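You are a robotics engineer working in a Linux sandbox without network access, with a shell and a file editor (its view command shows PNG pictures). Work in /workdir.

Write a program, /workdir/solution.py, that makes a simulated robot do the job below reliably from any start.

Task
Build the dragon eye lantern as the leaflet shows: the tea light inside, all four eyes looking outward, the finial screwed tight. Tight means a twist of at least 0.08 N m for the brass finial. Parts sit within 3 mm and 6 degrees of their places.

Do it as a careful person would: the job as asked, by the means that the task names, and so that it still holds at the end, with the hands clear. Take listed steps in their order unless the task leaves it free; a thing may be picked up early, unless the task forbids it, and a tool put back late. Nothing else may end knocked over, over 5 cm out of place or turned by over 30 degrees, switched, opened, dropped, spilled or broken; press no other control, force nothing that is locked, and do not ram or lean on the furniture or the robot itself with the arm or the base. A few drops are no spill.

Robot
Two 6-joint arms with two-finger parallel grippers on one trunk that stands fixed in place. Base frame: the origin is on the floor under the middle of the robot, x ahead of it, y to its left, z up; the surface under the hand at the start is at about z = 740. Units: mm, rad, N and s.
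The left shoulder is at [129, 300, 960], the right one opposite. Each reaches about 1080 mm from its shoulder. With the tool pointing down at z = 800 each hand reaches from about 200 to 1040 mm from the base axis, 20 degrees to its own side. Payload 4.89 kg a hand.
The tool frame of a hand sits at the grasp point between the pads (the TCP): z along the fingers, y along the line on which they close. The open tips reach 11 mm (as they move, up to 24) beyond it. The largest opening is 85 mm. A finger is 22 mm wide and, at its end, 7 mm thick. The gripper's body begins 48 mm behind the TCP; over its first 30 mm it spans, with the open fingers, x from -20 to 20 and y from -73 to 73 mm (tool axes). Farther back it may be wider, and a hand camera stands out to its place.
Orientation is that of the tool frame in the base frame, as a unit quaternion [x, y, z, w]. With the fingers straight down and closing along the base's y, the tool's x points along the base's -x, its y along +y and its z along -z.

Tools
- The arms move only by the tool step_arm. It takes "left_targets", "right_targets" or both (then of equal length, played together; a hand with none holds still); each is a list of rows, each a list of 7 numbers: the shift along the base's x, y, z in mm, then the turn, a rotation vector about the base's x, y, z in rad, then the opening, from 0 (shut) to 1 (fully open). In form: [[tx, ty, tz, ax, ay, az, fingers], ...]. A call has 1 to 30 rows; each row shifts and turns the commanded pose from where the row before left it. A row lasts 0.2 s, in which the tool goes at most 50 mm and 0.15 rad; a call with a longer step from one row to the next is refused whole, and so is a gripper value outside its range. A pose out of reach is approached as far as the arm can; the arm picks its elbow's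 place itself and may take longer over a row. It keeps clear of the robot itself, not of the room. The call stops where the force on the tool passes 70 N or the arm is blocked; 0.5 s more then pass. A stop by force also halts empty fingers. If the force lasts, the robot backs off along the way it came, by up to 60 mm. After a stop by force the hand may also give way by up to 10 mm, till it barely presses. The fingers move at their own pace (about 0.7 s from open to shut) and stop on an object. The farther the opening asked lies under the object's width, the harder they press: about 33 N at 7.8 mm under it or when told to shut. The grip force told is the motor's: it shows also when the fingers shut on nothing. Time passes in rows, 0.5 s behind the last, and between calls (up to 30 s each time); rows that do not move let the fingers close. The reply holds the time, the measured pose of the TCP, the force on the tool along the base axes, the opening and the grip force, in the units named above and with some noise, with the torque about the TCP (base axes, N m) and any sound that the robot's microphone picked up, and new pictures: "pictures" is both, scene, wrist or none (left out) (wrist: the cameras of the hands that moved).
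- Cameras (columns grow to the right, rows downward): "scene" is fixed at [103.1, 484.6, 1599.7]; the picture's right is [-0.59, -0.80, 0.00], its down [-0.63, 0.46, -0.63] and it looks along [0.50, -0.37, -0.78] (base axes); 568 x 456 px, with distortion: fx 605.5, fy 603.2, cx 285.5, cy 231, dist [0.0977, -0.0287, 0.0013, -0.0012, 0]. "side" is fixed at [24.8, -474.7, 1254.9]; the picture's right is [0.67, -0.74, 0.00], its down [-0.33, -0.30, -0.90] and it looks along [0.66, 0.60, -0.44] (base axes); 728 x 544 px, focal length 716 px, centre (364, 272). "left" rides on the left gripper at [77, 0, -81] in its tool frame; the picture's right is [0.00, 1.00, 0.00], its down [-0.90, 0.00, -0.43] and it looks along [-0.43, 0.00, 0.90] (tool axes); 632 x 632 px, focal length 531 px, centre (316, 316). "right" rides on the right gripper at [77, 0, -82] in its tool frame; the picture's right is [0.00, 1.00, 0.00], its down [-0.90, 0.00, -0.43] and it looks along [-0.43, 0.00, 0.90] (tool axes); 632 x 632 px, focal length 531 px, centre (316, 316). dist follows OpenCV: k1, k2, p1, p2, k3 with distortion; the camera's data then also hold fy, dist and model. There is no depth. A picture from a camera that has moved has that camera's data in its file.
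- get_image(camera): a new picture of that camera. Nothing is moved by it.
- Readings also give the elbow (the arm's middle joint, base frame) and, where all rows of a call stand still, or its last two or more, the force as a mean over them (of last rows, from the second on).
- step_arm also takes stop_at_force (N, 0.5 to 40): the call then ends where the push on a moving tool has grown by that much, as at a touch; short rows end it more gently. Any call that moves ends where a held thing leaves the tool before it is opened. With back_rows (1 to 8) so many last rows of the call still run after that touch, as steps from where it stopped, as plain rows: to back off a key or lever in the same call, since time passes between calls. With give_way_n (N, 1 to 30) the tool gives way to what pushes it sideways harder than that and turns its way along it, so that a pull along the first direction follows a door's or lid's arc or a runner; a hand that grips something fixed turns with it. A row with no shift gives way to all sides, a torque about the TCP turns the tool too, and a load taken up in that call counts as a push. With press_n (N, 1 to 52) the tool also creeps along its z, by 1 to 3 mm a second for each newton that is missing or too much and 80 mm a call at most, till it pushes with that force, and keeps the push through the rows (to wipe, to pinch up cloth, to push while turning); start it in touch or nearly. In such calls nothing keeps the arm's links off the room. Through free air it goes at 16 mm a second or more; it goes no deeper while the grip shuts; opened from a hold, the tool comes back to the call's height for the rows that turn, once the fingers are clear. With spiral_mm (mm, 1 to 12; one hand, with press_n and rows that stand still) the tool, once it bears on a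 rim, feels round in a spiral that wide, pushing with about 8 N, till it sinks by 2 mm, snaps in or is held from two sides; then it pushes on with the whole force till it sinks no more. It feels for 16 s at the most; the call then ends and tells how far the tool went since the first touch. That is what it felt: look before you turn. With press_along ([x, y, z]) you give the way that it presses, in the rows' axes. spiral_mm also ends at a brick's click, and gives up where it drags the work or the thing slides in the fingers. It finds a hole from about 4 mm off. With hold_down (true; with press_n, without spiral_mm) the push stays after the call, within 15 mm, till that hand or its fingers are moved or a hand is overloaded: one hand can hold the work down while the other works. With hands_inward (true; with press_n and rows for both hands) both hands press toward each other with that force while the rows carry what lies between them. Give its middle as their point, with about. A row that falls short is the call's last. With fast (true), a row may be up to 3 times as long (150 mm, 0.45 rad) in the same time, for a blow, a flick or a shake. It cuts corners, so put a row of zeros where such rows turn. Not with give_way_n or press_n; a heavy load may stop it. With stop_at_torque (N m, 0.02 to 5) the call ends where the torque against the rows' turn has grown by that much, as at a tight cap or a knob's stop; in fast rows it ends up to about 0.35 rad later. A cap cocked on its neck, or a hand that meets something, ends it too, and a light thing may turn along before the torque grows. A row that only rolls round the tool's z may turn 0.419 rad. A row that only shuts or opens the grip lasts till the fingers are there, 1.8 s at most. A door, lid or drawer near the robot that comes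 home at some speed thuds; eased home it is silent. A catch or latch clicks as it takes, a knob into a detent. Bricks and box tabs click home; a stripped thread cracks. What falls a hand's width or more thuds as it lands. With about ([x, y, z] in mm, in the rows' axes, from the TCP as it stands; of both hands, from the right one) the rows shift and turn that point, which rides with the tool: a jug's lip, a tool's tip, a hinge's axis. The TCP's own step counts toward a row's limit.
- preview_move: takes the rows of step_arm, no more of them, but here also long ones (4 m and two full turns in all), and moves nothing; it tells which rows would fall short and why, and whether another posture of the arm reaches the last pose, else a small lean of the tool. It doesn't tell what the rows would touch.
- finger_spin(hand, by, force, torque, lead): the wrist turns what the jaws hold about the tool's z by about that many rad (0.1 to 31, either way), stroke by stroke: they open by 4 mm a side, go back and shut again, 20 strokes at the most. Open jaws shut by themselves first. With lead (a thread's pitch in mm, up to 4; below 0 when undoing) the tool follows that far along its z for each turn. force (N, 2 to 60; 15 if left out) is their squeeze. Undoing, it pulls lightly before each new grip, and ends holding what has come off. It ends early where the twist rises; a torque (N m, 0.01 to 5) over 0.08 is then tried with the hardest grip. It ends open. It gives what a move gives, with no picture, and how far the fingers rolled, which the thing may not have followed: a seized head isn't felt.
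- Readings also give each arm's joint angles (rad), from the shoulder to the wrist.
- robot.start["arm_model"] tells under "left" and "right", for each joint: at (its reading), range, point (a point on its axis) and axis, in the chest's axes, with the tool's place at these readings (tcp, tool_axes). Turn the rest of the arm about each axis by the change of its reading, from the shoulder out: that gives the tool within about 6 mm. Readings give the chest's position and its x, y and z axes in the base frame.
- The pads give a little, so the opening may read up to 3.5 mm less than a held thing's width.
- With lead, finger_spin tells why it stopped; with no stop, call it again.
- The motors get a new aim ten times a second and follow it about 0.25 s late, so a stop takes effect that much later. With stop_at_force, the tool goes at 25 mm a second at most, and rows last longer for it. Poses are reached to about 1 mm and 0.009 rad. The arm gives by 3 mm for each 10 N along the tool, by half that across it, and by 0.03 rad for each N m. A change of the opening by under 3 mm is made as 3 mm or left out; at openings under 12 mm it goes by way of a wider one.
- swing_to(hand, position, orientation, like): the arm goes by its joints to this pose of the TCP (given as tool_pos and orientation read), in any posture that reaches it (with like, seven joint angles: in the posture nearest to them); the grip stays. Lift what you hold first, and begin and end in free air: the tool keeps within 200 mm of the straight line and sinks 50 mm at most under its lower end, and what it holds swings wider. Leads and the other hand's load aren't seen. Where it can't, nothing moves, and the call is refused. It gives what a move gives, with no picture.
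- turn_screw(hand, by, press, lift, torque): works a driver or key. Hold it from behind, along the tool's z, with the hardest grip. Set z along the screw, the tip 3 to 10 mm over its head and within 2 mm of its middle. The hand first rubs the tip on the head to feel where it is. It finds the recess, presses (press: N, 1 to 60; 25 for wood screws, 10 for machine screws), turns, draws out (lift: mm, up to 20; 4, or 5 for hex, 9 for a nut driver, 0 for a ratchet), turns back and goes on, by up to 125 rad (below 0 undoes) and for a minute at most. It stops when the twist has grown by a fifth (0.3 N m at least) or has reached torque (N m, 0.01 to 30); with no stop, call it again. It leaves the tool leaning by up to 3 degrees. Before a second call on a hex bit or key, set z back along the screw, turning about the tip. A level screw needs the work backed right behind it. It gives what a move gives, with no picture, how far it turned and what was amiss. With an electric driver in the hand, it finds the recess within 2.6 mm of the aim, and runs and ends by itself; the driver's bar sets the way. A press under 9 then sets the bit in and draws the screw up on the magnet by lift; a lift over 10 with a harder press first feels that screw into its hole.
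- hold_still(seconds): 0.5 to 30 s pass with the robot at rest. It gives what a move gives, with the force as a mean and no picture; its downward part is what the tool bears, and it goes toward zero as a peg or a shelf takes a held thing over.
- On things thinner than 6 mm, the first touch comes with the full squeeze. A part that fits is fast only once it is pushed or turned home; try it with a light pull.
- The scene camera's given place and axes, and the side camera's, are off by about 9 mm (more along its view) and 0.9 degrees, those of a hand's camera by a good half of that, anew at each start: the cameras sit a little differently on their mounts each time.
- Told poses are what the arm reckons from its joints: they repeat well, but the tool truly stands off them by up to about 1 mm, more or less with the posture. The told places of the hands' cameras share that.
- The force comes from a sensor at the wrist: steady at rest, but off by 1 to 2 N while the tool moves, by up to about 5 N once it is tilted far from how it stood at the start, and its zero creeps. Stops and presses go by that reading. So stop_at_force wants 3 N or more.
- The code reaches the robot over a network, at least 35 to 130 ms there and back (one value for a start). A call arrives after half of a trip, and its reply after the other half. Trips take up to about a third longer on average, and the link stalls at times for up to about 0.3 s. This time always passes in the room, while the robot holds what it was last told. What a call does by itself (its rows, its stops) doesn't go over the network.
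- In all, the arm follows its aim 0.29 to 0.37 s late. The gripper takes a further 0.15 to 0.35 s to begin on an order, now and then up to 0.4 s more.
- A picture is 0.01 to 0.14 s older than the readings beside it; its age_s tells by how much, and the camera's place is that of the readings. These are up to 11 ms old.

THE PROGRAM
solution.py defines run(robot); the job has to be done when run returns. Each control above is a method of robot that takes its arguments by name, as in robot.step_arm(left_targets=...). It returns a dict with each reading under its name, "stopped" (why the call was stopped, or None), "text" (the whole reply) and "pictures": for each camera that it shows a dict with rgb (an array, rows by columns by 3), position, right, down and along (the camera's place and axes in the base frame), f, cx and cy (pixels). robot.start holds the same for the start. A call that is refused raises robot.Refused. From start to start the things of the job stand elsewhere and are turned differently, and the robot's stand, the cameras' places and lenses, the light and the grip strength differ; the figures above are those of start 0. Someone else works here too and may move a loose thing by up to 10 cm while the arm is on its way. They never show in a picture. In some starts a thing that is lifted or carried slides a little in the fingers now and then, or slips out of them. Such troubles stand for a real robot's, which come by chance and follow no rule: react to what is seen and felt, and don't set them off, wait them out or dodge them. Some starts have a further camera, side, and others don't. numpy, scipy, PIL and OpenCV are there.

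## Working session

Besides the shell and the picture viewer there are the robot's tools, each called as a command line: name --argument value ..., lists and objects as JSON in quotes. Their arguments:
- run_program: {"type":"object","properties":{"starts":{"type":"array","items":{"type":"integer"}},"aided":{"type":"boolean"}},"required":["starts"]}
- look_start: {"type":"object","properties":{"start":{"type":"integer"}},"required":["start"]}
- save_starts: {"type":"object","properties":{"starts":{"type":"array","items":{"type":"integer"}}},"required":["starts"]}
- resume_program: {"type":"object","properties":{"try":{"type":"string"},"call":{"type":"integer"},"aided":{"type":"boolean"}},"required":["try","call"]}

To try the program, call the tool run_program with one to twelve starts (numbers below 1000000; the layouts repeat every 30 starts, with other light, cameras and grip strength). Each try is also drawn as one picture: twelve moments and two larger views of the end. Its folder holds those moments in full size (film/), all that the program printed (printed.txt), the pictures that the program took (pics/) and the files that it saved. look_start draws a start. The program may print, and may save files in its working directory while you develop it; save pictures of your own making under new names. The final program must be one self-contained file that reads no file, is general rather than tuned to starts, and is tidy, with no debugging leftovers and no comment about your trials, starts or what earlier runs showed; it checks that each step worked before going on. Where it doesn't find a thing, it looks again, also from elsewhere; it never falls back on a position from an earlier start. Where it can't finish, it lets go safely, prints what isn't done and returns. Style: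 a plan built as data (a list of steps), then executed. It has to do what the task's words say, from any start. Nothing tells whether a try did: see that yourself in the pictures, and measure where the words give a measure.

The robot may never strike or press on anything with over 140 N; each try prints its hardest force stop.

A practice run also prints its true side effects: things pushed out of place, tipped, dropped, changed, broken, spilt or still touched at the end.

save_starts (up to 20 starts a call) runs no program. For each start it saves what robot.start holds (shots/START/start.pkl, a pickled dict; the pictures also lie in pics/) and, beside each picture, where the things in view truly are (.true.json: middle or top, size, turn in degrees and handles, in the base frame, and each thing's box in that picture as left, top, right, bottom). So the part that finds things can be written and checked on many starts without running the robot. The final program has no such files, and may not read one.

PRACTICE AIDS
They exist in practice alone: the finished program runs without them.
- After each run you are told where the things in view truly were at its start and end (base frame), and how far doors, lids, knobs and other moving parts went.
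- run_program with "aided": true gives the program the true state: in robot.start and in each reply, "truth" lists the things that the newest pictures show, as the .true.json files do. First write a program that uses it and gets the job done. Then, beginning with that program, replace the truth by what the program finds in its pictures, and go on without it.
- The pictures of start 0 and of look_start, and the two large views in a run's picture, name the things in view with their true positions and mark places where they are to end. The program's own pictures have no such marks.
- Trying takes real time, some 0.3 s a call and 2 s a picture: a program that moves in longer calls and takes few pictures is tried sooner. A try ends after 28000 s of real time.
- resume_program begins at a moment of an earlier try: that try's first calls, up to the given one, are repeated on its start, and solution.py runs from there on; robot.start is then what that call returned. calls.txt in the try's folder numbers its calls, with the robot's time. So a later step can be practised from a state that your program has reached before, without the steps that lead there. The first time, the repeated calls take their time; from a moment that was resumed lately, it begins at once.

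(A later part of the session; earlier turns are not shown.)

```bash
cd /workdir && cat src/f_job.py
```

```text
# ---------------------------------------------------------------- the job


@dataclass
class Step:
    """Fits parts of one kind. Each meets the lantern at mouth above its seat, where the guides, if any, take it in.

    It is in when it meets force within play of its seat. peek is how far the hand stands aside to see past the part.
    """
    part: Kind
    seats: list
    mouth: float
    force: float
    play: float
    guide: Kind = None
    peek: float = 0.0
    screwed: bool = False

    def way_in(self, lift):
        """Heights above the seat, each with its pace: slowly into the mouth, and onto the seat or down to lift."""
        if self.screwed:
            return [(-3, 1.0)]
        inside = max(self.mouth - 5, lift)
        return [(inside, 1.2), (min(inside, lift + 4), 8), (lift or -5 - self.force / 2, 1.2)]


EAVES = FLOOR + POST_LENGTH
PLAN = [
    Step(LIGHT, [shift(z=FLOOR)], mouth=SILL - FLOOR, force=5, play=2),
    Step(POST, [turn @ shift(PITCH, PITCH, FLOOR) for turn in SQUARE], mouth=SILL - FLOOR, force=10, play=5),
    Step(PANE, [turn @ shift(0, -PITCH, SILL) for turn in SQUARE], mouth=EAVES - SILL, force=7, play=11, guide=POST),
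    Step(ROOF, [shift(z=EAVES - SKIRT)], mouth=SKIRT, force=7, play=3, guide=POST, peek=34),
    Step(FINIAL, [shift(z=EAVES - SKIRT + NECK)], mouth=STUD - NECK, force=3, play=1.5, guide=ROOF, screwed=True),
]
RETURNS = [Step(POST, POST_SLOTS, mouth=SLOT_DEPTH, force=5, play=5),
           Step(PANE, PANE_SLOTS, mouth=SLOT_DEPTH, force=5, play=6)]
TIGHT = 0.08
SCREWED_HOME = 2.2
PATIENCE = 8

OVERHEAD = TABLE + EAVES + 16
PARKED = pointing_down((350, -480, 1100), 0)
STATIONS = [pointing_down((x, y, 1080), 0)
            for x, y in ((450, 400), (680, 400), (680, 130), (640, -110), (450, -130), (450, 130))]
VANTAGES = [(0, 0), (1.2, 0.44), (-1.2, 0.44), (1.2, 0), (-1.2, 0), (0, 0.44),
            (-0.6, -0.2), (0.6, -0.2), (0, -0.4), (-1.0, -0.4)]
DITHERS = [(0, 0), (0, 0), (0.8, 0.8), (-0.8, -0.8), (0.8, -0.8), (-0.8, 0.8)]


def off_table(tool, width):
    """A grip's pose, drawn back so far that the shut fingers clear the table."""
    sunk = TABLE + 0.8 - lowest(hand_shape(round(width), fingers_only=True), tool)
    return tool @ shift(z=-max(sunk, 0) / max(-tool[2, 2], 0.3))


def cheapest(options):
    return min(options, key=lambda option: option[0], default=(np.inf,))


class Builder:
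    def __init__(self, robot):
        self.hand, self.bench = Hand(robot, "left"), Bench()
        self.leaflet, self.base = self.bench.add(LEAFLET), self.bench.add(BASE)
        for kind in PANE_HOLDER, POST_HOLDER, ROOF, LIGHT, FINIAL:
            self.bench.add(kind)
        self.load = self.held = self.width = None
        self.oriented, self.twist = False, None

    # ------------------------------------------------------------ moving

    def holding(self):
        return max(self.width - 3.5, 2) < self.hand.opening < self.width + 3 and self.hand.pinch > 2

    def check(self, stopped):
        if self.load and not self.holding():
            raise Trouble(f"the {self.load.kind.name} slipped out of the fingers")
        if stopped:
            raise Trouble(f"the arm stopped: {stopped}")

    def go(self, *targets, pace=40.0):
        self.check(self.hand.move(*targets, pace=pace))

    def lower(self, target):
        """Goes down among the things, and stops at a touch."""
        self.go(at_height(target, self.hand.aim[2, 3]), pace=10)
        self.check(self.hand.feel([(target, 4)], 6))

    def overhead(self, tool, extra=0.0):
        """The pose, raised till hand and load clear the tallest loose thing."""
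        bottom = lowest(hand_shape(0), tool)
        if self.load:
            bottom = min(bottom, lowest(self.load.shape, tool @ self.held))
        return shift(z=max(OVERHEAD + extra - bottom, 0)) @ tool

    def room(self, tool):
        return self.bench.room(self.hand, tool, FULL_OPENING, self.load, self.held)

    def travel(self, target):
        """Goes up, across and down; where a straight crossing is not clear, higher or nearer to the robot."""
        enough = min(8, self.room(self.overhead(self.hand.aim)) - 2, max(self.room(self.overhead(target)) - 2, 0))
        for extra, back in itertools.product((0, 30, 60, 110), (0, 130)):
            route = [self.overhead(pose, extra) for pose in (self.hand.aim, target)]
            if back:
                route[1:1] = [shift(x=-np.clip(pose[0, 3] - 480, 0, back)) @ pose for pose in route]
            crossing = (pose for a, b in zip(route, route[1:]) for pose in self.hand.path(a, b, 30)[1:-1])
            if all(self.room(pose) > enough for pose in crossing):
                return self.go(*route, target)
        raise Trouble("there is no free way for the arm")

    # ------------------------------------------------------------ looking

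    def look(self):
        view = self.hand.look()
        if self.load:
            self.load.pose = view.tool @ self.held
        return view

    def look_from(self, poses, count):
        """Views from the first of the poses that the hand can take."""
        views = []
        for pose in map(self.overhead, poses):
            if len(views) < count and self.hand.reaches(pose) and self.room(pose) > 8:
                self.travel(pose)
                views.append(self.look())
        if not views:
            raise Trouble("the camera cannot be brought into place")
        return views

    def look_round(self, point, distance, count):
        poses = [self.hand.aimed_at(point, yaw, distance + 60 * lean, lean) for yaw, lean in VANTAGES]
        return self.look_from(poses, count)

    def survey(self):
        return self.look_from([shift(x=-back) @ station for back in (0, 60) for station in STATIONS], len(STATIONS))

    def get_bearings(self):
        """Finds everything, and learns at the base how the camera sits on the hand."""
        views = self.survey()
        self.base.lost = True
        for thing in self.leaflet, self.base:
            score, pose = self.bench.candidates(thing, views, PLACES)[0]
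            thing.pose, thing.lost = pose, score < 0.6
        if self.base.lost:
            raise Trouble("the base is not in sight")
        close = self.look_round(apply(self.base.pose, (0, 0, 25)), 245, 5)
        slack = 8, 8, 0.4, 0, 0, 0.08
        self.base.pose = fit_edges(close, self.base.shape, self.base.pose, slack, reaches=FAR, calibrate=True).pose
        if len(close) < 3 or fit_edges(close, self.base.shape, self.base.pose, LEVEL).edges < 0.72:
            self.hand.mount_error = np.eye(4)
            raise Trouble("the views of the base do not agree")
        self.bench.note_wall(views)
        self.leaflet.lost = True
        for thing in self.bench.things:
            if thing.lost:
                self.bench.spot(thing, views, PLACES)
        if self.leaflet.lost:
            self.bench.things.remove(self.leaflet)
        self.bench.note_clutter(views)
        self.oriented = True

    def find(self, thing):
        """Looks for a lost thing, first about its last place and then all over the table."""
        def is_near(point):
            with contextlib.suppress(Trouble):
                views = self.look_round(np.r_[point[:2], TABLE + 20], 350, 3)
                places = grid((-98, 0, 98), (-98, 0, 98), (0,)) + point * (1, 1, 0)
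                if (self.bench.spot_seated(thing, views, berths, bar - 0.15)
                        or self.bench.spot(thing, views, places, bar, tumbled)):
                    self.bench.note_clutter(views)
            return not thing.lost

        thing.host = thing.seat = None
        berths = [(host, seat) for host, step in self.berths(thing.kind)
                  for seat in self.bench.vacant(host, step.seats)]
        tumbled, bar = bool(thing.kind.grips), 1.45 - 0.06 * thing.vain_searches
        if is_near(thing.middle):
            return
        tried = []
        for score, pose in self.bench.candidates(thing, self.survey(), PLACES, tumbled):
            point = apply(pose, thing.shape.middle)
            if score > 0.3 and point[0] > TABLE_FRONT and all(np.linalg.norm(point - other) > 60 for other in tried):
                if is_near(point):
                    return
                tried.append(point)
        thing.vain_searches += 1
        raise Trouble(f"the {thing.kind.name} is nowhere to be seen")

    def sight(self, view, *things):
        """Corrects the places of the things that a view shows; one that should show and does not is lost."""
        for thing in things:
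            fit = self.bench.fit(thing, [view])
            if fit.seen and not fit.good or thing.astray:
                thing.lost = True
                raise Trouble(f"the {thing.kind.name} is not where it should be")

    def sight_load(self, view):
        """Measures how the part sits in the fingers, where it may have slid or swung."""
        part, others = self.load, self.bench.others(self.load)
        pads = view.tool @ shift(z=tip_reach(self.width) - 8)
        slides = sorted(np.arange(-3, 22, 1.5), key=abs)
        rolls = (0, 0.07, -0.07) if part.kind is ROOF else (0,)
        slack = 0.8, 0.5, 4, 0.008, 0.012, max(*rolls, 0.006)

        def moved(slide, swing=0.0, roll=0.0):
            return shift(z=-slide) @ pads @ pitch(swing) @ spin(roll) @ inverse(pads) @ view.tool @ self.held

        def foot_swing(slide):
            offset = view.foot_offset(moved(slide), others) if part.kind is PANE else 0
            return offset * (inverse(pads) @ part.pose)[0, 0] / np.linalg.norm((part.pose - pads)[:3, 3])

        likely = sorted(((slide, foot_swing(slide)) for slide in slides), key=lambda guess: abs(guess[1]))
        for guesses in likely, [(slide, swing) for swing in (0, 0.05, -0.05, 0.1, -0.1, 0.2, -0.2) for slide in slides]:
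            starts = [moved(*guess, roll) for roll in rolls for guess in guesses]
            fit = best_fit([view], part.shape, starts, slack, others, pads, enough=0.85)
            if fit.good and fit.telling > 0.45:
                break
        if not fit.good:
            raise Trouble(f"the {part.kind.name} does not sit right in the fingers")
        part.pose, self.held = fit.pose, inverse(view.tool) @ fit.pose

    # ------------------------------------------------------------ choosing

    def best_pick(self, part, pose, grip):
        """The cost, the like and the opening with which a part at this pose is best taken in this grip."""
        options = []
        for like, margin in itertools.product(part.kind.likes, (8, 4)):
            tool, opening = pose @ like @ grip.tool, min(grip.width + 2 * margin, FULL_OPENING)
            drawn_back = np.linalg.norm((off_table(tool, grip.width) - tool)[:3, 3])
            if drawn_back < 14:
                strain = self.bench.strain(self.hand, off_table(tool, grip.width), opening, part)
                options.append((strain + 12 / margin + drawn_back / 5, like, opening))
        return cheapest(options)

    def best_put(self, part, held, width, goals):
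        """The cost, the goal's index, the like and the height above the goal at which a held part is best let go."""
        options = []
        for (index, goal), like in itertools.product(enumerate(goals), part.kind.likes):
            for lift in (0, 3, 30, 38) if part.kind is PANE else (0, 3):
                tool = shift(z=lift) @ goal @ like @ inverse(held)
                if lowest(hand_shape(round(width)), tool) > TABLE + 0.3:
                    strain = self.bench.strain(self.hand, tool, width + 8, part)
                    if np.isfinite(strain):
                        options.append((strain + min(lift, 5), index, like, lift))
                        break
        return cheapest(options)

    def best_grip(self, part, pose, goals, fitting):
        """The cost and the grip with which a part is best brought from a pose to one of the goals."""
        best = np.inf, None
        for grip in sorted(part.kind.grips, key=lambda grip: grip.cost):
            if (grip.fits or not fitting) and grip.cost + 3 < best[0]:
                cost = grip.cost + self.best_pick(part, pose, grip)[0]
                if cost < best[0]:
                    cost += self.best_put(part, inverse(grip.tool), grip.width, goals)[0]
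                    best = cheapest([best, (cost, grip)])
        return best

    def berths(self, kind):
        """The things that have seats for a kind of part, each with the step that puts it there."""
        holders = [(thing, step) for thing in self.bench.things for step in RETURNS
                   if thing.kind.carries is step.part is kind]
        return [(self.base, step) for step in PLAN if step.part is kind] + holders

    # ------------------------------------------------------------ handling

    def pick(self, part, grip):
        _, like, opening = self.best_pick(part, part.pose, grip)

        def tool():
            return off_table(part.pose @ like @ grip.tool, grip.width)

        def above():
            top = apply(part.pose, part.shape.points)[:, 2].max()
            return shift(z=top + 10 - lowest(hand_shape(round(opening)), tool())) @ tool()

        watched = [part.host, part] if part.host else [part]
        self.hand.grip = opening
        self.travel(self.overhead(above()))
        self.sight(self.look(), *watched)
        if self.hand.aim[2, 3] > above()[2, 3] + 25:
            self.lower(above())
            self.sight(self.look(), *watched)
        self.lower(tool())
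        self.go(tool())
        self.hand.set_grip(grip.width - part.kind.squeeze)
        astray = (inverse(self.hand.pose) @ tool())[:3, 3] * (1, 0, 1)
        self.load, self.width, self.held = part, grip.width, shift(*astray) @ inverse(tool()) @ part.pose @ like
        part.host = part.seat = None
        self.check(None)
        self.go(shift(z=20) @ self.hand.aim, pace=5)
        self.go(self.overhead(self.hand.aim))
        view = self.look()
        self.sight_load(view)
        if part.kind is PANE and view.eye_votes(part.pose @ spin(np.pi)) > view.eye_votes(part.pose):
            self.held = self.held @ spin(np.pi)

    def put(self, host, step):
        """Lowers the load into a vacant seat of the host, and tells which."""
        part, seats = self.load, self.bench.vacant(host, step.seats)
        cost, *choice = self.best_put(part, self.held, self.width, [host.pose @ seat for seat in seats])
        if np.isinf(cost):
            raise Trouble(f"the {part.kind.name} cannot be fitted as it is held")
        index, like, lift = choice
        seat = seats[index]
        guides = [thing for thing in self.bench.riders(host)
                  if thing.kind is step.guide and np.linalg.norm((thing.seat - seat)[:2, 3]) < 65]
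        lift = step.mouth - 3.5 if step.screwed else lift

        def tool(height, dither=(0, 0)):
            """The guides may lean, so that the way in lies beside the seat."""
            leans = [apply(g.pose - host.pose @ g.seat, g.shape.high * Z) * (1, 1, 0) for g in guides]
            aside = (np.mean(leans, 0) if leans else 0) + np.r_[dither, 0]
            offset = aside * np.clip(height / step.mouth, 0.5, 1) + height * Z
            return shift(*offset) @ host.pose @ seat @ like @ inverse(self.held)

        def is_in():
            return -5 < self.hand.pose[2, 3] - tool(lift)[2, 3] < step.play

        def take_aim():
            view = self.look()
            self.sight_load(view)
            self.sight(view, host)
            for guide in guides:
                self.bench.fit(guide, [view])

        for attempt, dither in enumerate(DITHERS):
            self.travel(self.overhead(tool(step.mouth + 18)) @ shift(x=-step.peek))
            take_aim()
            self.lower(tool(step.mouth + 9))
            take_aim()
            entry = tool(step.mouth + 3, dither)
            self.check(self.hand.home_in(entry, (self.held @ inverse(like))[:3, 3]))
            legs = [(tool(height, dither) @ inverse(entry) @ self.hand.aim, pace) for height, pace in step.way_in(lift)]
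            self.hand.feel(legs, step.force + attempt)
            self.check(None)
            if not is_in():
                self.sight_load(self.look())
            if is_in():
                return seat
            self.go(shift(z=step.mouth + 10 + tool(0)[2, 3] - self.hand.aim[2, 3]) @ self.hand.aim, pace=8)
        raise Trouble(f"the {part.kind.name} does not go in")

    def release(self):
        part, self.load, self.held = self.load, None, None
        self.hand.set_grip(self.width + 8)
        self.go(shift(z=30) @ self.hand.aim, pace=8)
        self.go(self.overhead(shift(z=10) @ self.hand.aim))
        return part

    def set_down(self, goals):
        """Sets the load on the table at one of these poses."""
        part = self.load
        cost, *choice = self.best_put(part, self.held, self.width, goals)
        if np.isinf(cost):
            raise Trouble(f"there is no place to set the {part.kind.name} down")
        index, like, _ = choice
        goal = goals[index] @ like
        self.travel(self.overhead(goal @ inverse(self.held)))
        self.lower(shift(z=15) @ goal @ inverse(self.held))
        self.hand.feel([(shift(z=-6) @ goal @ inverse(self.held), 1.5)], 4)
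        self.check(None)
        part.pose = goal
        self.release()

    def stage(self, part, goals):
        """Moves a part to a pose from which it can be fitted, or else to a more upright one; tells whether it did."""
        spots = self.bench.free_spots(part)
        poses = [shift(*spot) @ rest for rest in part.kind.rests(part.kind.tilts) for spot in spots]
        ready = (pose for pose in poses if np.isfinite(self.best_grip(part, pose, goals, True)[0]))
        for pose in itertools.chain(ready, (pose for pose in poses if lean_of(pose) < lean_of(part.pose) - 0.4)):
            cost, grip = self.best_grip(part, part.pose, [pose], False)
            if np.isfinite(cost):
                self.pick(part, grip)
                self.set_down([pose])
                return True
        return False

    def on_stud(self, rise):
        """The tool's pose for holding the finial this far above its seat, with the wrist free to turn clockwise."""
        tool = pointing_down(apply(self.bench.first(ROOF).pose, (0, 0, NECK + rise + FINIAL.grips[0].tool[2, 3])), 0)
        return tool @ spin(-1 - self.hand.roll(tool))

    def finial_rise(self):
        """Looks down between the open fingers to see how far the finial stands above its seat."""
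        finial = self.bench.first(FINIAL)
        self.hand.grip = FINIAL.grips[0].width + 12
        self.go(at_height(self.hand.aim, self.on_stud(26)[2, 3]))
        self.sight(self.look(), self.base, self.bench.first(ROOF), finial)
        return finial.off_seat[2]

    def tighten(self):
        """Turns the finial on slowly, to well over the twist that is asked for; tells the greatest twist felt."""
        hand = self.hand
        self.go(self.on_stud(0), pace=3)
        hand.set_grip(0)
        hand.feel([(shift(z=-3) @ hand.aim, 1)], 15)
        zero, twists = hand.twist(0), [0.0]
        while len(twists) < 40 and twists[-1] < 2.1 * TIGHT:
            twists.append(hand.twist(0.022) - zero)
        hand.twist(-0.05)
        hand.feel([(shift(z=3) @ hand.aim, 1)], 15)
        hand.set_grip(FINIAL.grips[0].width + 12)
        return max(twists)

    def screw_down(self):
        """Spins the finial down its stud till it bears on the roof, and tightens it."""
        self.travel(self.on_stud(26))
        bears = False
        for _ in range(8):
            rise = self.finial_rise()
            if bears and rise < SCREWED_HOME:
                break
            self.go(self.on_stud(max(rise, 0)), pace=3)
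            bears = self.hand.spin_on(12, 0.07)
        else:
            raise Trouble("the finial does not screw down")
        twist = self.tighten()
        if self.finial_rise() > SCREWED_HOME or twist < 1.4 * TIGHT:
            raise Trouble("the finial does not get tight")
        self.twist = twist
        self.go(shift(z=100) @ self.hand.aim)

    def seat_load(self, host, step):
        seat = self.put(host, step)
        part = self.release()
        part.pose, part.host, part.seat = host.pose @ seat, host, seat
        if not step.screwed:
            self.hand.set_grip(FULL_OPENING)
            view = self.look()
            self.sight(view, host, part)
            for other in self.bench.riders(host):
                if other.kind is step.guide:
                    self.bench.fit(other, [view])

    def advance(self, step):
        """Makes one move towards the end of a step."""
        seats = self.bench.vacant(self.base, step.seats)
        if self.load and self.load.kind is not step.part:
            return self.put_away()
        if not seats:
            return self.screw_down()
        if self.load:
            return self.seat_load(self.base, step)
        goals = [self.base.pose @ seat for seat in seats]
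        loose = [thing for thing in self.bench.things if thing.kind is step.part and thing.host is not self.base]
        for part in sorted(loose, key=lambda thing: (thing.host is not None, thing.middle[0])):
            cost, grip = self.best_grip(part, part.pose, goals, True)
            if np.isfinite(cost):
                return self.pick(part, grip)
            if self.stage(part, goals):
                return None
        raise Trouble(f"the {step.part.name} cannot be taken where it lies")

    def put_away(self):
        """Puts the load into its holder or on the table."""
        for host, step in self.berths(self.load.kind)[1:] if self.load else ():
            with contextlib.suppress(Trouble):
                return self.seat_load(host, step)
        if self.load:
            self.check(None)
            rests = self.load.kind.rests(UPRIGHT)
            self.set_down([shift(*spot) @ rest for spot in self.bench.free_spots(self.load) for rest in rests])

    def recover(self):
        """A part that slipped is lost, and the hand goes up. It keeps its load for a search, but not the bulky roof."""
        if self.load and not self.holding():
            self.load.pose, self.load.lost = self.hand.pose @ self.held, True
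            self.load = self.held = None
            self.hand.set_grip(self.width + 8)
        self.hand.move(self.overhead(self.hand.aim), pace=10)
        if self.load is self.bench.first(ROOF) or not any(thing.lost for thing in self.bench.things):
            self.put_away()

    def give_up(self):
        """Lets go of the load in a proper place or, failing that, on whatever lies below."""
        for action in self.recover, self.put_away:
            with contextlib.suppress(Trouble):
                action()
        if self.load:
            self.hand.feel([(at_height(self.hand.aim, TABLE), 4)], 4)
            with contextlib.suppress(Trouble):
                self.release()

    def open_steps(self):
        return [step for step in PLAN if self.bench.vacant(self.base, step.seats) or step.screwed and not self.twist]

    def build(self):
        setbacks = collections.Counter()
        while max(setbacks.values(), default=0) < PATIENCE:
            try:
                if setbacks:
                    self.recover()
                if not self.oriented:
                    self.get_bearings()
                for thing in self.bench.things:
                    if thing.lost:
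                        self.find(thing)
                while self.open_steps():
                    self.advance(self.open_steps()[0])
                return print(f"The lantern is built; the finial took a twist of {self.twist:.2f} N m.")
            except Trouble as trouble:
                print(f"Trouble: {trouble}.")
                setbacks[len(self.bench.riders(self.base))] += 1
        self.give_up()
        print("Not done:", ", ".join(step.part.name for step in self.open_steps()))


def run(robot):
    Hand(robot, "right").move(PARKED)
    Builder(robot).build()
```

```bash
cd /workdir && cat src/a_geometry.py src/b_parts.py
```

```text
"""Builds the dragon eye lantern with the left hand, guided by that hand's camera and its force sensor.

Every thing on the table has a small geometric model. It is found by its colours and then measured by fitting the
model's edges to the pictures. PLAN lists the steps of the leaflet; Builder carries them out, looks at each part
before it is taken, in the fingers and after it is fitted, and searches again for whatever was moved or has slipped.
"""
import collections
import contextlib
import functools
import itertools
from dataclasses import dataclass

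import cv2
import numpy as np
from numpy.linalg import inv as inverse
from scipy.spatial import ConvexHull, KDTree
from scipy.spatial.transform import Rotation

# ---------------------------------------------------------------- frames

X, Y, Z = np.eye(3)
QUARTER = np.pi / 2
DOWN = np.diag([-1.0, 1.0, -1.0, 1.0])


def frame(position=(0, 0, 0), turn=(0, 0, 0)):
    """A 4x4 pose from a position and a rotation vector."""
    pose = np.eye(4)
    pose[:3, :3] = cv2.Rodrigues(np.array(turn, float))[0]
    pose[:3, 3] = position
    return pose


def shift(x=0.0, y=0.0, z=0.0):
    return frame((x, y, z))


def spin(angle):
    return frame(turn=(0, 0, angle))


def tilt(angle):
    return frame(turn=(angle, 0, 0))


def pitch(angle):
    return frame(turn=(0, angle, 0))


def apply(pose, points):
    return np.asarray(points, float) @ pose[:3, :3].T + pose[:3, 3]


def turn_of(pose):
    return Rotation.from_matrix(pose[:3, :3]).as_rotvec()


def yaw_of(pose):
    return np.arctan2(pose[1, 0], pose[0, 0])


def lean_of(pose):
    return np.arccos(np.clip(pose[2, 2], -1, 1))


def at_height(pose, z):
    return shift(z=z - pose[2, 3]) @ pose


def step_between(start, end):
    """The shift and the turn, in the base's axes, that lead from one pose to another."""
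    return np.r_[end[:3, 3] - start[:3, 3], turn_of(end @ inverse(start))]


def nudged(pose, step):
    return frame(pose[:3, 3] + step[:3], turn_of(frame(turn=step[3:]) @ pose))


def turned_at(pose, point, turn):
    """The pose turned, in the base's axes, about one of its own points."""
    centre = apply(pose, point)
    return shift(*centre) @ turn @ shift(*-centre) @ pose


def unit(vectors):
    return vectors / np.maximum(np.linalg.norm(vectors, axis=-1, keepdims=True), 1e-9)


# ---------------------------------------------------------------- shapes

BARE, DARK, BROWN, WOOD, GREEN, GOLD, WHITE = range(7)


def grid(x, y, z):
    """All points with these coordinates; of three ranges, the corners of a box."""
    return np.array(list(itertools.product(x, y, z)), float)


def square(half, z, half_y=None):
    half_y = half if half_y is None else half_y
    return np.array([[half, half_y, z], [-half, half_y, z], [-half, -half_y, z], [half, -half_y, z]], float)


def circle(radius, z, count=24):
    a = np.arange(count) * 2 * np.pi / count
    return np.stack([radius * np.cos(a), radius * np.sin(a), np.full(count, float(z))], 1)


def loop(points):
    """The edges round a polygon."""
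    return np.stack([points, np.roll(points, -1, 0)], 1)


def rim(radius, z, count=24):
    """The edges of a polygon whose sides stray evenly from a circle."""
    return loop(circle(radius * (1 + (np.pi / count) ** 2 / 3), z, count))


def painted(colour, *solids):
    return [(colour, np.asarray(points, float)) for points in solids]


def four_ways(points):
    return [apply(spin(k * QUARTER), points) for k in range(4)]


def bounding_planes(points):
    """The planes of a convex body and of the box round it, each as an outward normal and an offset."""
    box = np.c_[np.r_[np.eye(3), -np.eye(3)], np.r_[-points.max(0), points.min(0)]]
    return np.unique(np.r_[ConvexHull(points).equations, box].round(4), axis=0)


class Shape:
    """What a thing fills and looks like: coloured convex solids, edges, and cones that show an outline."""

    def __init__(self, solids, edges=(), cones=()):
        self.solids, self.cones = solids, cones
        self.edges = np.concatenate([np.zeros((0, 2, 3))] + [np.reshape(e, (-1, 2, 3)) for e in edges])
        self.colours = np.array([colour for colour, _ in solids])
        self.palette = np.setdiff1d(self.colours, [BARE])
        planes = [bounding_planes(points) for _, points in solids]
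        self.planes, self.firsts = np.concatenate(planes), np.cumsum([0] + [len(p) for p in planes[:-1]])
        self.points = np.concatenate([points for _, points in solids])
        self.low, self.high = self.points.min(0), self.points.max(0)
        self.middle = (self.low + self.high) / 2
        self.radius = np.linalg.norm(self.points - self.middle, axis=1).max()

    def cloud(self):
        """Points scattered evenly through a box a little larger than the coloured solids."""
        points = np.concatenate([points for colour, points in self.solids if colour != BARE])
        scatter = (np.arange(240)[:, None] * [0.819173, 0.671044, 0.549700] + 0.5) % 1 - 0.5
        return (points.min(0) + points.max(0)) / 2 + scatter * (np.ptp(points, axis=0) + 8 + self.radius / 4)

    def wire(self):
        """Points a few millimetres apart along the edges of the solids."""
        faces = [points[face] for _, points in self.solids for face in ConvexHull(points).simplices]
        ends = np.concatenate([loop(face) for face in faces])
        wire = np.concatenate([np.linspace(a, b, int(np.linalg.norm(b - a) / 5) + 2) for a, b in ends])
        return wire[np.unique((wire / 2).round(), axis=0, return_index=True)[1]]

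    def heights(self, points):
        return points @ self.planes[:, :3].T + self.planes[:, 3]

    def distance(self, points, most):
        """A lower bound of the points' least distance from the solids, told up to most."""
        near = points[((points > self.low - most) & (points < self.high + most)).all(1)]
        return np.maximum.reduceat(self.heights(near), self.firsts, axis=1).min(initial=most)

    def cast(self, eye, points, margin=0.0):
        """For the lines from the eye to the points, at which share of its length each one enters each solid."""
        rate = (points - eye) @ self.planes[:, :3].T
        rate[np.abs(rate) < 1e-9] = 1e-9
        crossing = (margin - self.heights(eye)) / rate
        enter = np.maximum.reduceat(np.where(rate < 0, crossing, 0), self.firsts, axis=1).clip(0)
        leave = np.minimum.reduceat(np.where(rate > 0, crossing, 1), self.firsts, axis=1).clip(None, 1)
        return np.where(enter < leave, enter, np.inf)

    def hides(self, points, eye, margin):
        """Which points are hidden from the eye by the solids, grown by margin."""
        rays = eye - points
        along = np.clip(((self.middle - points) * rays).sum(1) / (rays ** 2).sum(1), 0, 1)
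        hidden = np.linalg.norm(points + along[:, None] * rays - self.middle, axis=1) < self.radius + 3
        hidden[hidden] = self.cast(eye, points[hidden], margin).min(1) < 1
        return hidden

    def swatches(self, eye, count):
        """Points on the shape and beside it, the colours that an eye sees there, and their weights."""
        points = self.cloud[:count]
        shares = self.cast(eye, 2 * points - eye)
        colours = np.where(shares.min(1) < 1, self.colours[shares.argmin(1)], BARE)
        on = colours != BARE
        points = eye + (points - eye) * np.where(on, 2 * shares.min(1), 1)[:, None]
        return points, colours, 1 / np.where(on, on.sum(), count - on.sum())

    def edges_from(self, eye):
        """The edges and the outlines of the cones, as seen from a point in the shape's frame."""
        found = [self.edges]
        for r0, z0, r1, z1 in self.cones:
            cosine = (r0 + (r1 - r0) * (eye[2] - z0) / (z1 - z0)) / max(np.hypot(*eye[:2]), 1e-6)
            if abs(cosine) < 1:
                for a in np.arctan2(eye[1], eye[0]) + np.arccos(cosine) * np.array([1, -1]):
                    c, s = np.cos(a), np.sin(a)
                    found.append([[[r0 * c, r0 * s, z0], [r1 * c, r1 * s, z1]]])
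        return np.concatenate(found)


def joined(placed):
    """One shape made of several, each with its pose; only cones that stand on the z axis keep their outline."""
    return Shape([(colour, apply(pose, points)) for shape, pose in placed for colour, points in shape.solids],
                 [apply(pose, shape.edges) for shape, pose in placed],
                 [np.add(cone, (0, pose[2, 3], 0, pose[2, 3])) for shape, pose in placed for cone in shape.cones])


def lowest(shape, pose):
    return apply(pose, shape.points)[:, 2].min()


def gap(shape, pose, other, other_pose, most):
    """The room between two shapes, told up to most; below zero where they overlap."""
    between = inverse(other_pose) @ pose
    if np.linalg.norm(apply(between, shape.middle) - other.middle) > shape.radius + other.radius + most:
        return most
    return min(other.distance(apply(between, shape.wire), most),
               shape.distance(apply(inverse(between), other.wire), most))


# ---------------------------------------------------------------- the kit (mm; z = 0 is a part's foot)

TABLE = 740.0
TABLE_FRONT = 300.0
FULL_OPENING = 85.0
JOINT_RADIUS = 65.0
PITCH = 42.0
FLOOR = 12.0
SILL = 28.0
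BOARD = 12.0
SLOT_DEPTH = 14.0
POST_LENGTH = 100.0
PANE_HEIGHT = 82.8
SKIRT = 8.0
NECK = 53.6
STUD = 65.0
THREAD = 1.0

UPRIGHT = (0,)
ROUND = [spin(k * np.pi / 12) for k in range(24)]
SQUARE = ROUND[::6]
POST_SLOTS = [shift(y=48 * (k - 1.5), z=BOARD) for k in range(4)]
PANE_LEAN = 0.052
PANE_SLOTS = [shift(y=50 * (k - 1.5), z=BOARD) @ tilt(PANE_LEAN) for k in range(4)]


def base_shape():
    corner = np.array([PITCH, PITCH, 0])
    edges = four_ways(loop(square(11.85, SILL) + corner)) + four_ways(loop(square(9.45, SILL) + corner))
    for y in (PITCH - 7.9, PITCH + 7.9):
        edges += four_ways([[-29, y, SILL - 0.3], [29, y, SILL - 0.3]])
    edges += [rim(23.1, 16)] + four_ways([[-58, 60.8, 9], [58, 60.8, 9]])
    plate = grid((-60.8, 60.8), (-60.8, 60.8), (0, 9))
    sockets = four_ways(grid((-11.85, 11.85), (-11.85, 11.85), (0, SILL)) + corner)
    sills = four_ways(grid((-PITCH, PITCH), (PITCH - 7.9, PITCH + 7.9), (0, SILL - 0.3)))
    return Shape(painted(DARK, plate, *sockets) + painted(BROWN, *sills), edges)


def light_shape():
    body, flame = np.r_[circle(19, 0), circle(19, 22)], np.r_[circle(3, 22, 8), circle(4.4, 31, 8), [[0, 0, 43]]]
    return Shape(painted(WHITE, body) + painted(GOLD, flame), [rim(19, 22), rim(19, 0)], [(19, 0, 19, 22)])


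def post_shape():
    """A square core with a bar at each corner, chamfered at both ends."""
    bar = [square(half, z) + [5.12, 5.12, 0] for half, z in ((2, 0), (2.85, 1.7), (2.85, 98.3), (2, POST_LENGTH))]
    edges = [[[x, y, 1.7], [x, y, 98.3]] for x, y in ((7.97, 7.97), (7.97, 2.27), (2.27, 7.97))]
    edges += [[level[0], level[k]] for level in bar for k in (1, 3)]
    edges += [[[4, -2.2, z], [4, 2.2, z]] for z in (0, POST_LENGTH)]
    core = grid((-4, 4), (-4, 4), (0, POST_LENGTH))
    return Shape(painted(BROWN, *four_ways(np.concatenate(bar)), core), four_ways(edges))


def eye_ring(half_width, half_height, depth):
    return circle(1, 0, 16)[:, [0, 2, 1]] * [half_width, 0, half_height] + [0, -depth, PANE_HEIGHT / 2]


def pane_shape():
    """A plate with tapered ends; its eye looks along -y."""
    levels = [square(35.85, 0, 1.0), square(37.3, 3, 1.96),
              square(37.3, PANE_HEIGHT - 3, 1.96), square(35.85, PANE_HEIGHT, 1.0)]
    edges = [np.stack(pair, 1) for pair in zip(levels, levels[1:])]
    edges += [loop(levels[0]), loop(levels[1])[1::2], loop(levels[2])[1::2], loop(levels[3])]
    eye = np.r_[eye_ring(28, 17.5, 2), eye_ring(26, 15, 6.5)]
    return Shape(painted(GREEN, np.concatenate(levels)) + painted(GOLD, eye), edges)


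def roof_shape():
    eave, crown = square(57.1, 10.8), square(12.3, 35.5)
    solids = (painted(DARK, np.r_[square(56, 0), square(57.1, SKIRT), eave, crown])
              + painted(BROWN, np.r_[circle(11.9, 35), circle(11.9, NECK)])
              + painted(GOLD, np.r_[circle(3, NECK, 8), circle(3, STUD, 8)]))
    cones = [(11.9, 35.5, 11.9, NECK), (3, 54, 3, 64)]
    return Shape(solids, [loop(eave), np.stack([eave, crown], 1), rim(11.9, NECK)], cones)


def finial_shape():
    solids = painted(GOLD, np.r_[circle(13.4, 4.8), circle(13.4, 12.5), circle(2.85, 24)],
                     np.r_[circle(8.7, 0), circle(8.7, 4.8)], np.r_[circle(2.85, 24, 8), circle(0.9, 30.8, 8)])
    cones = [(8.7, 0, 8.7, 4.8), (13.5, 4.8, 13.5, 13), (13.3, 13, 2.85, 24), (2.85, 24, 0.9, 30.8)]
    return Shape(solids, [rim(3.2, 0, 12), rim(8.7, 0), rim(13.5, 4.8), rim(13.6, 13)], cones)


def holder_shape(half_width, half_length, blocks):
    """A board with blocks on it, each given by its middle and its half sides."""
    tops = [square(a, BOARD + SLOT_DEPTH, b) + [x, y, 0] for x, y, a, b in blocks]
    tops.append(square(half_width, 10.5, half_length))
    return Shape(painted(WOOD, *(np.r_[top, top * [1, 1, 0]] for top in tops)), [loop(top) for top in tops])


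def leaflet_shape():
    """A sheet on a stand, known by its lowest drawings; it faces -y and its lower edge is the x axis."""
    slope = tilt(1.05)
    sheet = apply(slope, grid((-212, 212), (0, 297), (0,)))
    drawings = [(DARK, (107, 199), (17, 109)), (DARK, (18, 84), (76, 98)), (GREEN, (22, 80), (45, 72)),
                (BROWN, (20, 84), (26, 42)), (DARK, (-172, -130), (72, 92)), (GREEN, (-175, -130), (35, 64))]
    lines = [[[x, 7, 0], [x, 272, 0]] for x in (-202, -101, 0, 102)] + [[[-212, y, 0], [212, y, 0]] for y in (-2, 139)]
    lines = np.r_[lines, loop(square(46, 0) + [153, 63, 0])] + [0, 0, 0.5]
    return Shape([(colour, apply(slope, grid(x, y, (0, 0.5)))) for colour, x, y in drawings]
                 + painted(BARE, np.r_[sheet, sheet * [1, 1, 0]]), [apply(slope, lines)])


def tip_reach(opening):
    """How far the finger tips stand beyond the TCP."""
    return 24.5 - 13.5 * (opening / FULL_OPENING) ** 3


@functools.lru_cache(None)
def hand_shape(opening, fingers_only=False):
    tip, inner = tip_reach(opening), opening / 2
    finger = [grid((-11, 11), (inner, inner + 7), (tip - 38, tip)),
              grid((-7.5, 7.5), (inner + 6, inner + 13.5), (tip - 38, tip - 4.5)),
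              np.r_[grid((-20, 20), (inner + 1, inner + 34), (tip - 41,)),
                    grid((-20, 20), (10, 65 + opening / 7.5), (-68, -95))]]
    fingers = finger + [solid * [1, -1, 1] for solid in finger]
    body = [grid((-20, 20), (-25, 25), (-48, -80)), np.r_[circle(41, -76, 12), circle(41, -230, 12)],
            grid((-56, 100), (-17, 17), (-120, -80))]
    return Shape(painted(DARK, *(fingers if fingers_only else fingers + body)))


@dataclass
class Grip:
    """The tool's pose in a part's frame, and whether the part can be fitted when held so."""
    tool: np.ndarray
    width: float
    cost: float
    fits: bool


def grips(height, depth, width, leans, yaws=(0,), cost=0.0, fits=True):
    """Grips round a point on a part's axis, with the tips up to depth beyond it."""
    def tool(yaw, lean):
        beyond = depth * (1 - 0.6 * abs(np.sin(lean)))
        return shift(z=height) @ spin(yaw) @ DOWN @ pitch(lean) @ shift(z=beyond - tip_reach(width))

    return [Grip(tool(yaw, lean), width, cost + 8 * abs(lean), fits)
            for lean in sorted({sign * lean for lean in leans for sign in (1, -1)}) for yaw in yaws]


@dataclass(eq=False)
class Kind:
    """A kind of thing.

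    likes: the turns that leave it looking the same; tilts: the ways it can lie; leans: the ways it can rest against
    something; slots: where it carries parts.
    """
    name: str
    shape: Shape
    likes: list
    grips: list = ()
    tilts: tuple = UPRIGHT
    leans: tuple = ()
    squeeze: float = 9.0
    carries: "Kind" = None
    slots: list = ()

    @functools.cache
    def rests(self, tilts):
        """The distinct poses in which it touches the table with these tilts, with its middle over the origin."""
        poses = []
        for angle, turn in itertools.product(tilts, ROUND):
            pose = turn @ tilt(angle)
            pose = shift(*-apply(pose, self.shape.middle)[:2], TABLE - lowest(self.shape, pose)) @ pose
            if not any(np.allclose((pose @ like)[:3, :3], known[:3, :3], atol=1e-3)
                       for like in self.likes for known in poses):
                poses.append(pose)
        return poses


PROPPED = (0, 0.55, -0.55, 1.1, -1.1)
LEANS = (0.3, 0.55, 0.78, 0.96)
ANY_LEAN = (*LEANS, 1.25, QUARTER, 1.9)
ACROSS_POST = [grip for height in (50, 70, 88) for depth in (14, 6)
               for grip in grips(height, depth, 16, (QUARTER,), cost=(height - depth) / 20, fits=False)]
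BASE = Kind("base", base_shape(), SQUARE)
LIGHT = Kind("tea light", light_shape(), ROUND, grips(11, 5, 38, (0,)) + grips(16, 4, 38, (0,), cost=3)
             + grips(11, 9, 38, ANY_LEAN, fits=False), (0, QUARTER, 2.3), squeeze=4.5)
POST = Kind("post", post_shape(), SQUARE + [shift(z=POST_LENGTH) @ DOWN @ like for like in SQUARE],
            grips(78, 14, 16, (0, *LEANS)) + ACROSS_POST, (0, QUARTER), PROPPED)
PANE = Kind("pane", pane_shape(), [np.eye(4), shift(z=PANE_HEIGHT) @ DOWN],
            grips(72, 8, 4, (0, 0.3), (0, np.pi)) + grips(66, 14, 74.6, LEANS[1:], (QUARTER, -QUARTER), cost=4)
            + grips(PANE_HEIGHT / 2, 14, 74.6, (QUARTER,), (QUARTER, -QUARTER), fits=False),
            (QUARTER, -QUARTER), PROPPED)
ROOF = Kind("roof", roof_shape(), SQUARE, grips(44.5, 7.5, 24, (0,)) + grips(44.5, 7.5, 24, (0,), (0.52, 1.05), cost=2)
            + grips(45, 7.5, 24, LEANS[:2], (0, 0.52, 1.05), fits=False), leans=(0.55,))
FINIAL = Kind("finial", finial_shape(), ROUND, grips(9, 7, 27, (0,)) + grips(9, 7, 27, ANY_LEAN, fits=False),
              (0, QUARTER, 2.17))
POST_HOLDER = Kind("post holder", holder_shape(23, 95, [(0, slot[1, 3], 12.05, 12.05) for slot in POST_SLOTS]),
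                   SQUARE[::2], carries=POST, slots=POST_SLOTS)
PANE_HOLDER = Kind("pane holder", holder_shape(46.1, 100, [(x, slot[1, 3] + y, 7.7, 2.15) for slot in PANE_SLOTS
                                                           for x in (-28.1, 28.1) for y in (-5.25, 5.25)]),
                   SQUARE[:1], carries=PANE, slots=PANE_SLOTS)
LEAFLET = Kind("leaflet", leaflet_shape(), SQUARE[:1])


class Thing:
    """One thing on the table. A part in a holder or in the base has that as its host, and a seat in its frame."""

    def __init__(self, kind, pose, host=None, seat=None):
        self.kind, self.shape, self.pose, self.host, self.seat = kind, kind.shape, pose, host, seat
        self.lost, self.vain_searches = False, 0

    @property
    def middle(self):
        return apply(self.pose, self.shape.middle)

    @property
    def off_seat(self):
        return (self.pose - self.host.pose @ self.seat)[:3, 3]

    @property
    def astray(self):
        """Whether a post hangs askew in its socket, or a pane or the roof is stuck above or beside its seat."""
        if self.host and self.kind is POST:
            return lean_of(self.pose) > 0.12
        return bool(self.host) and self.kind in (PANE, ROOF) and np.linalg.norm(self.off_seat) > 4
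```

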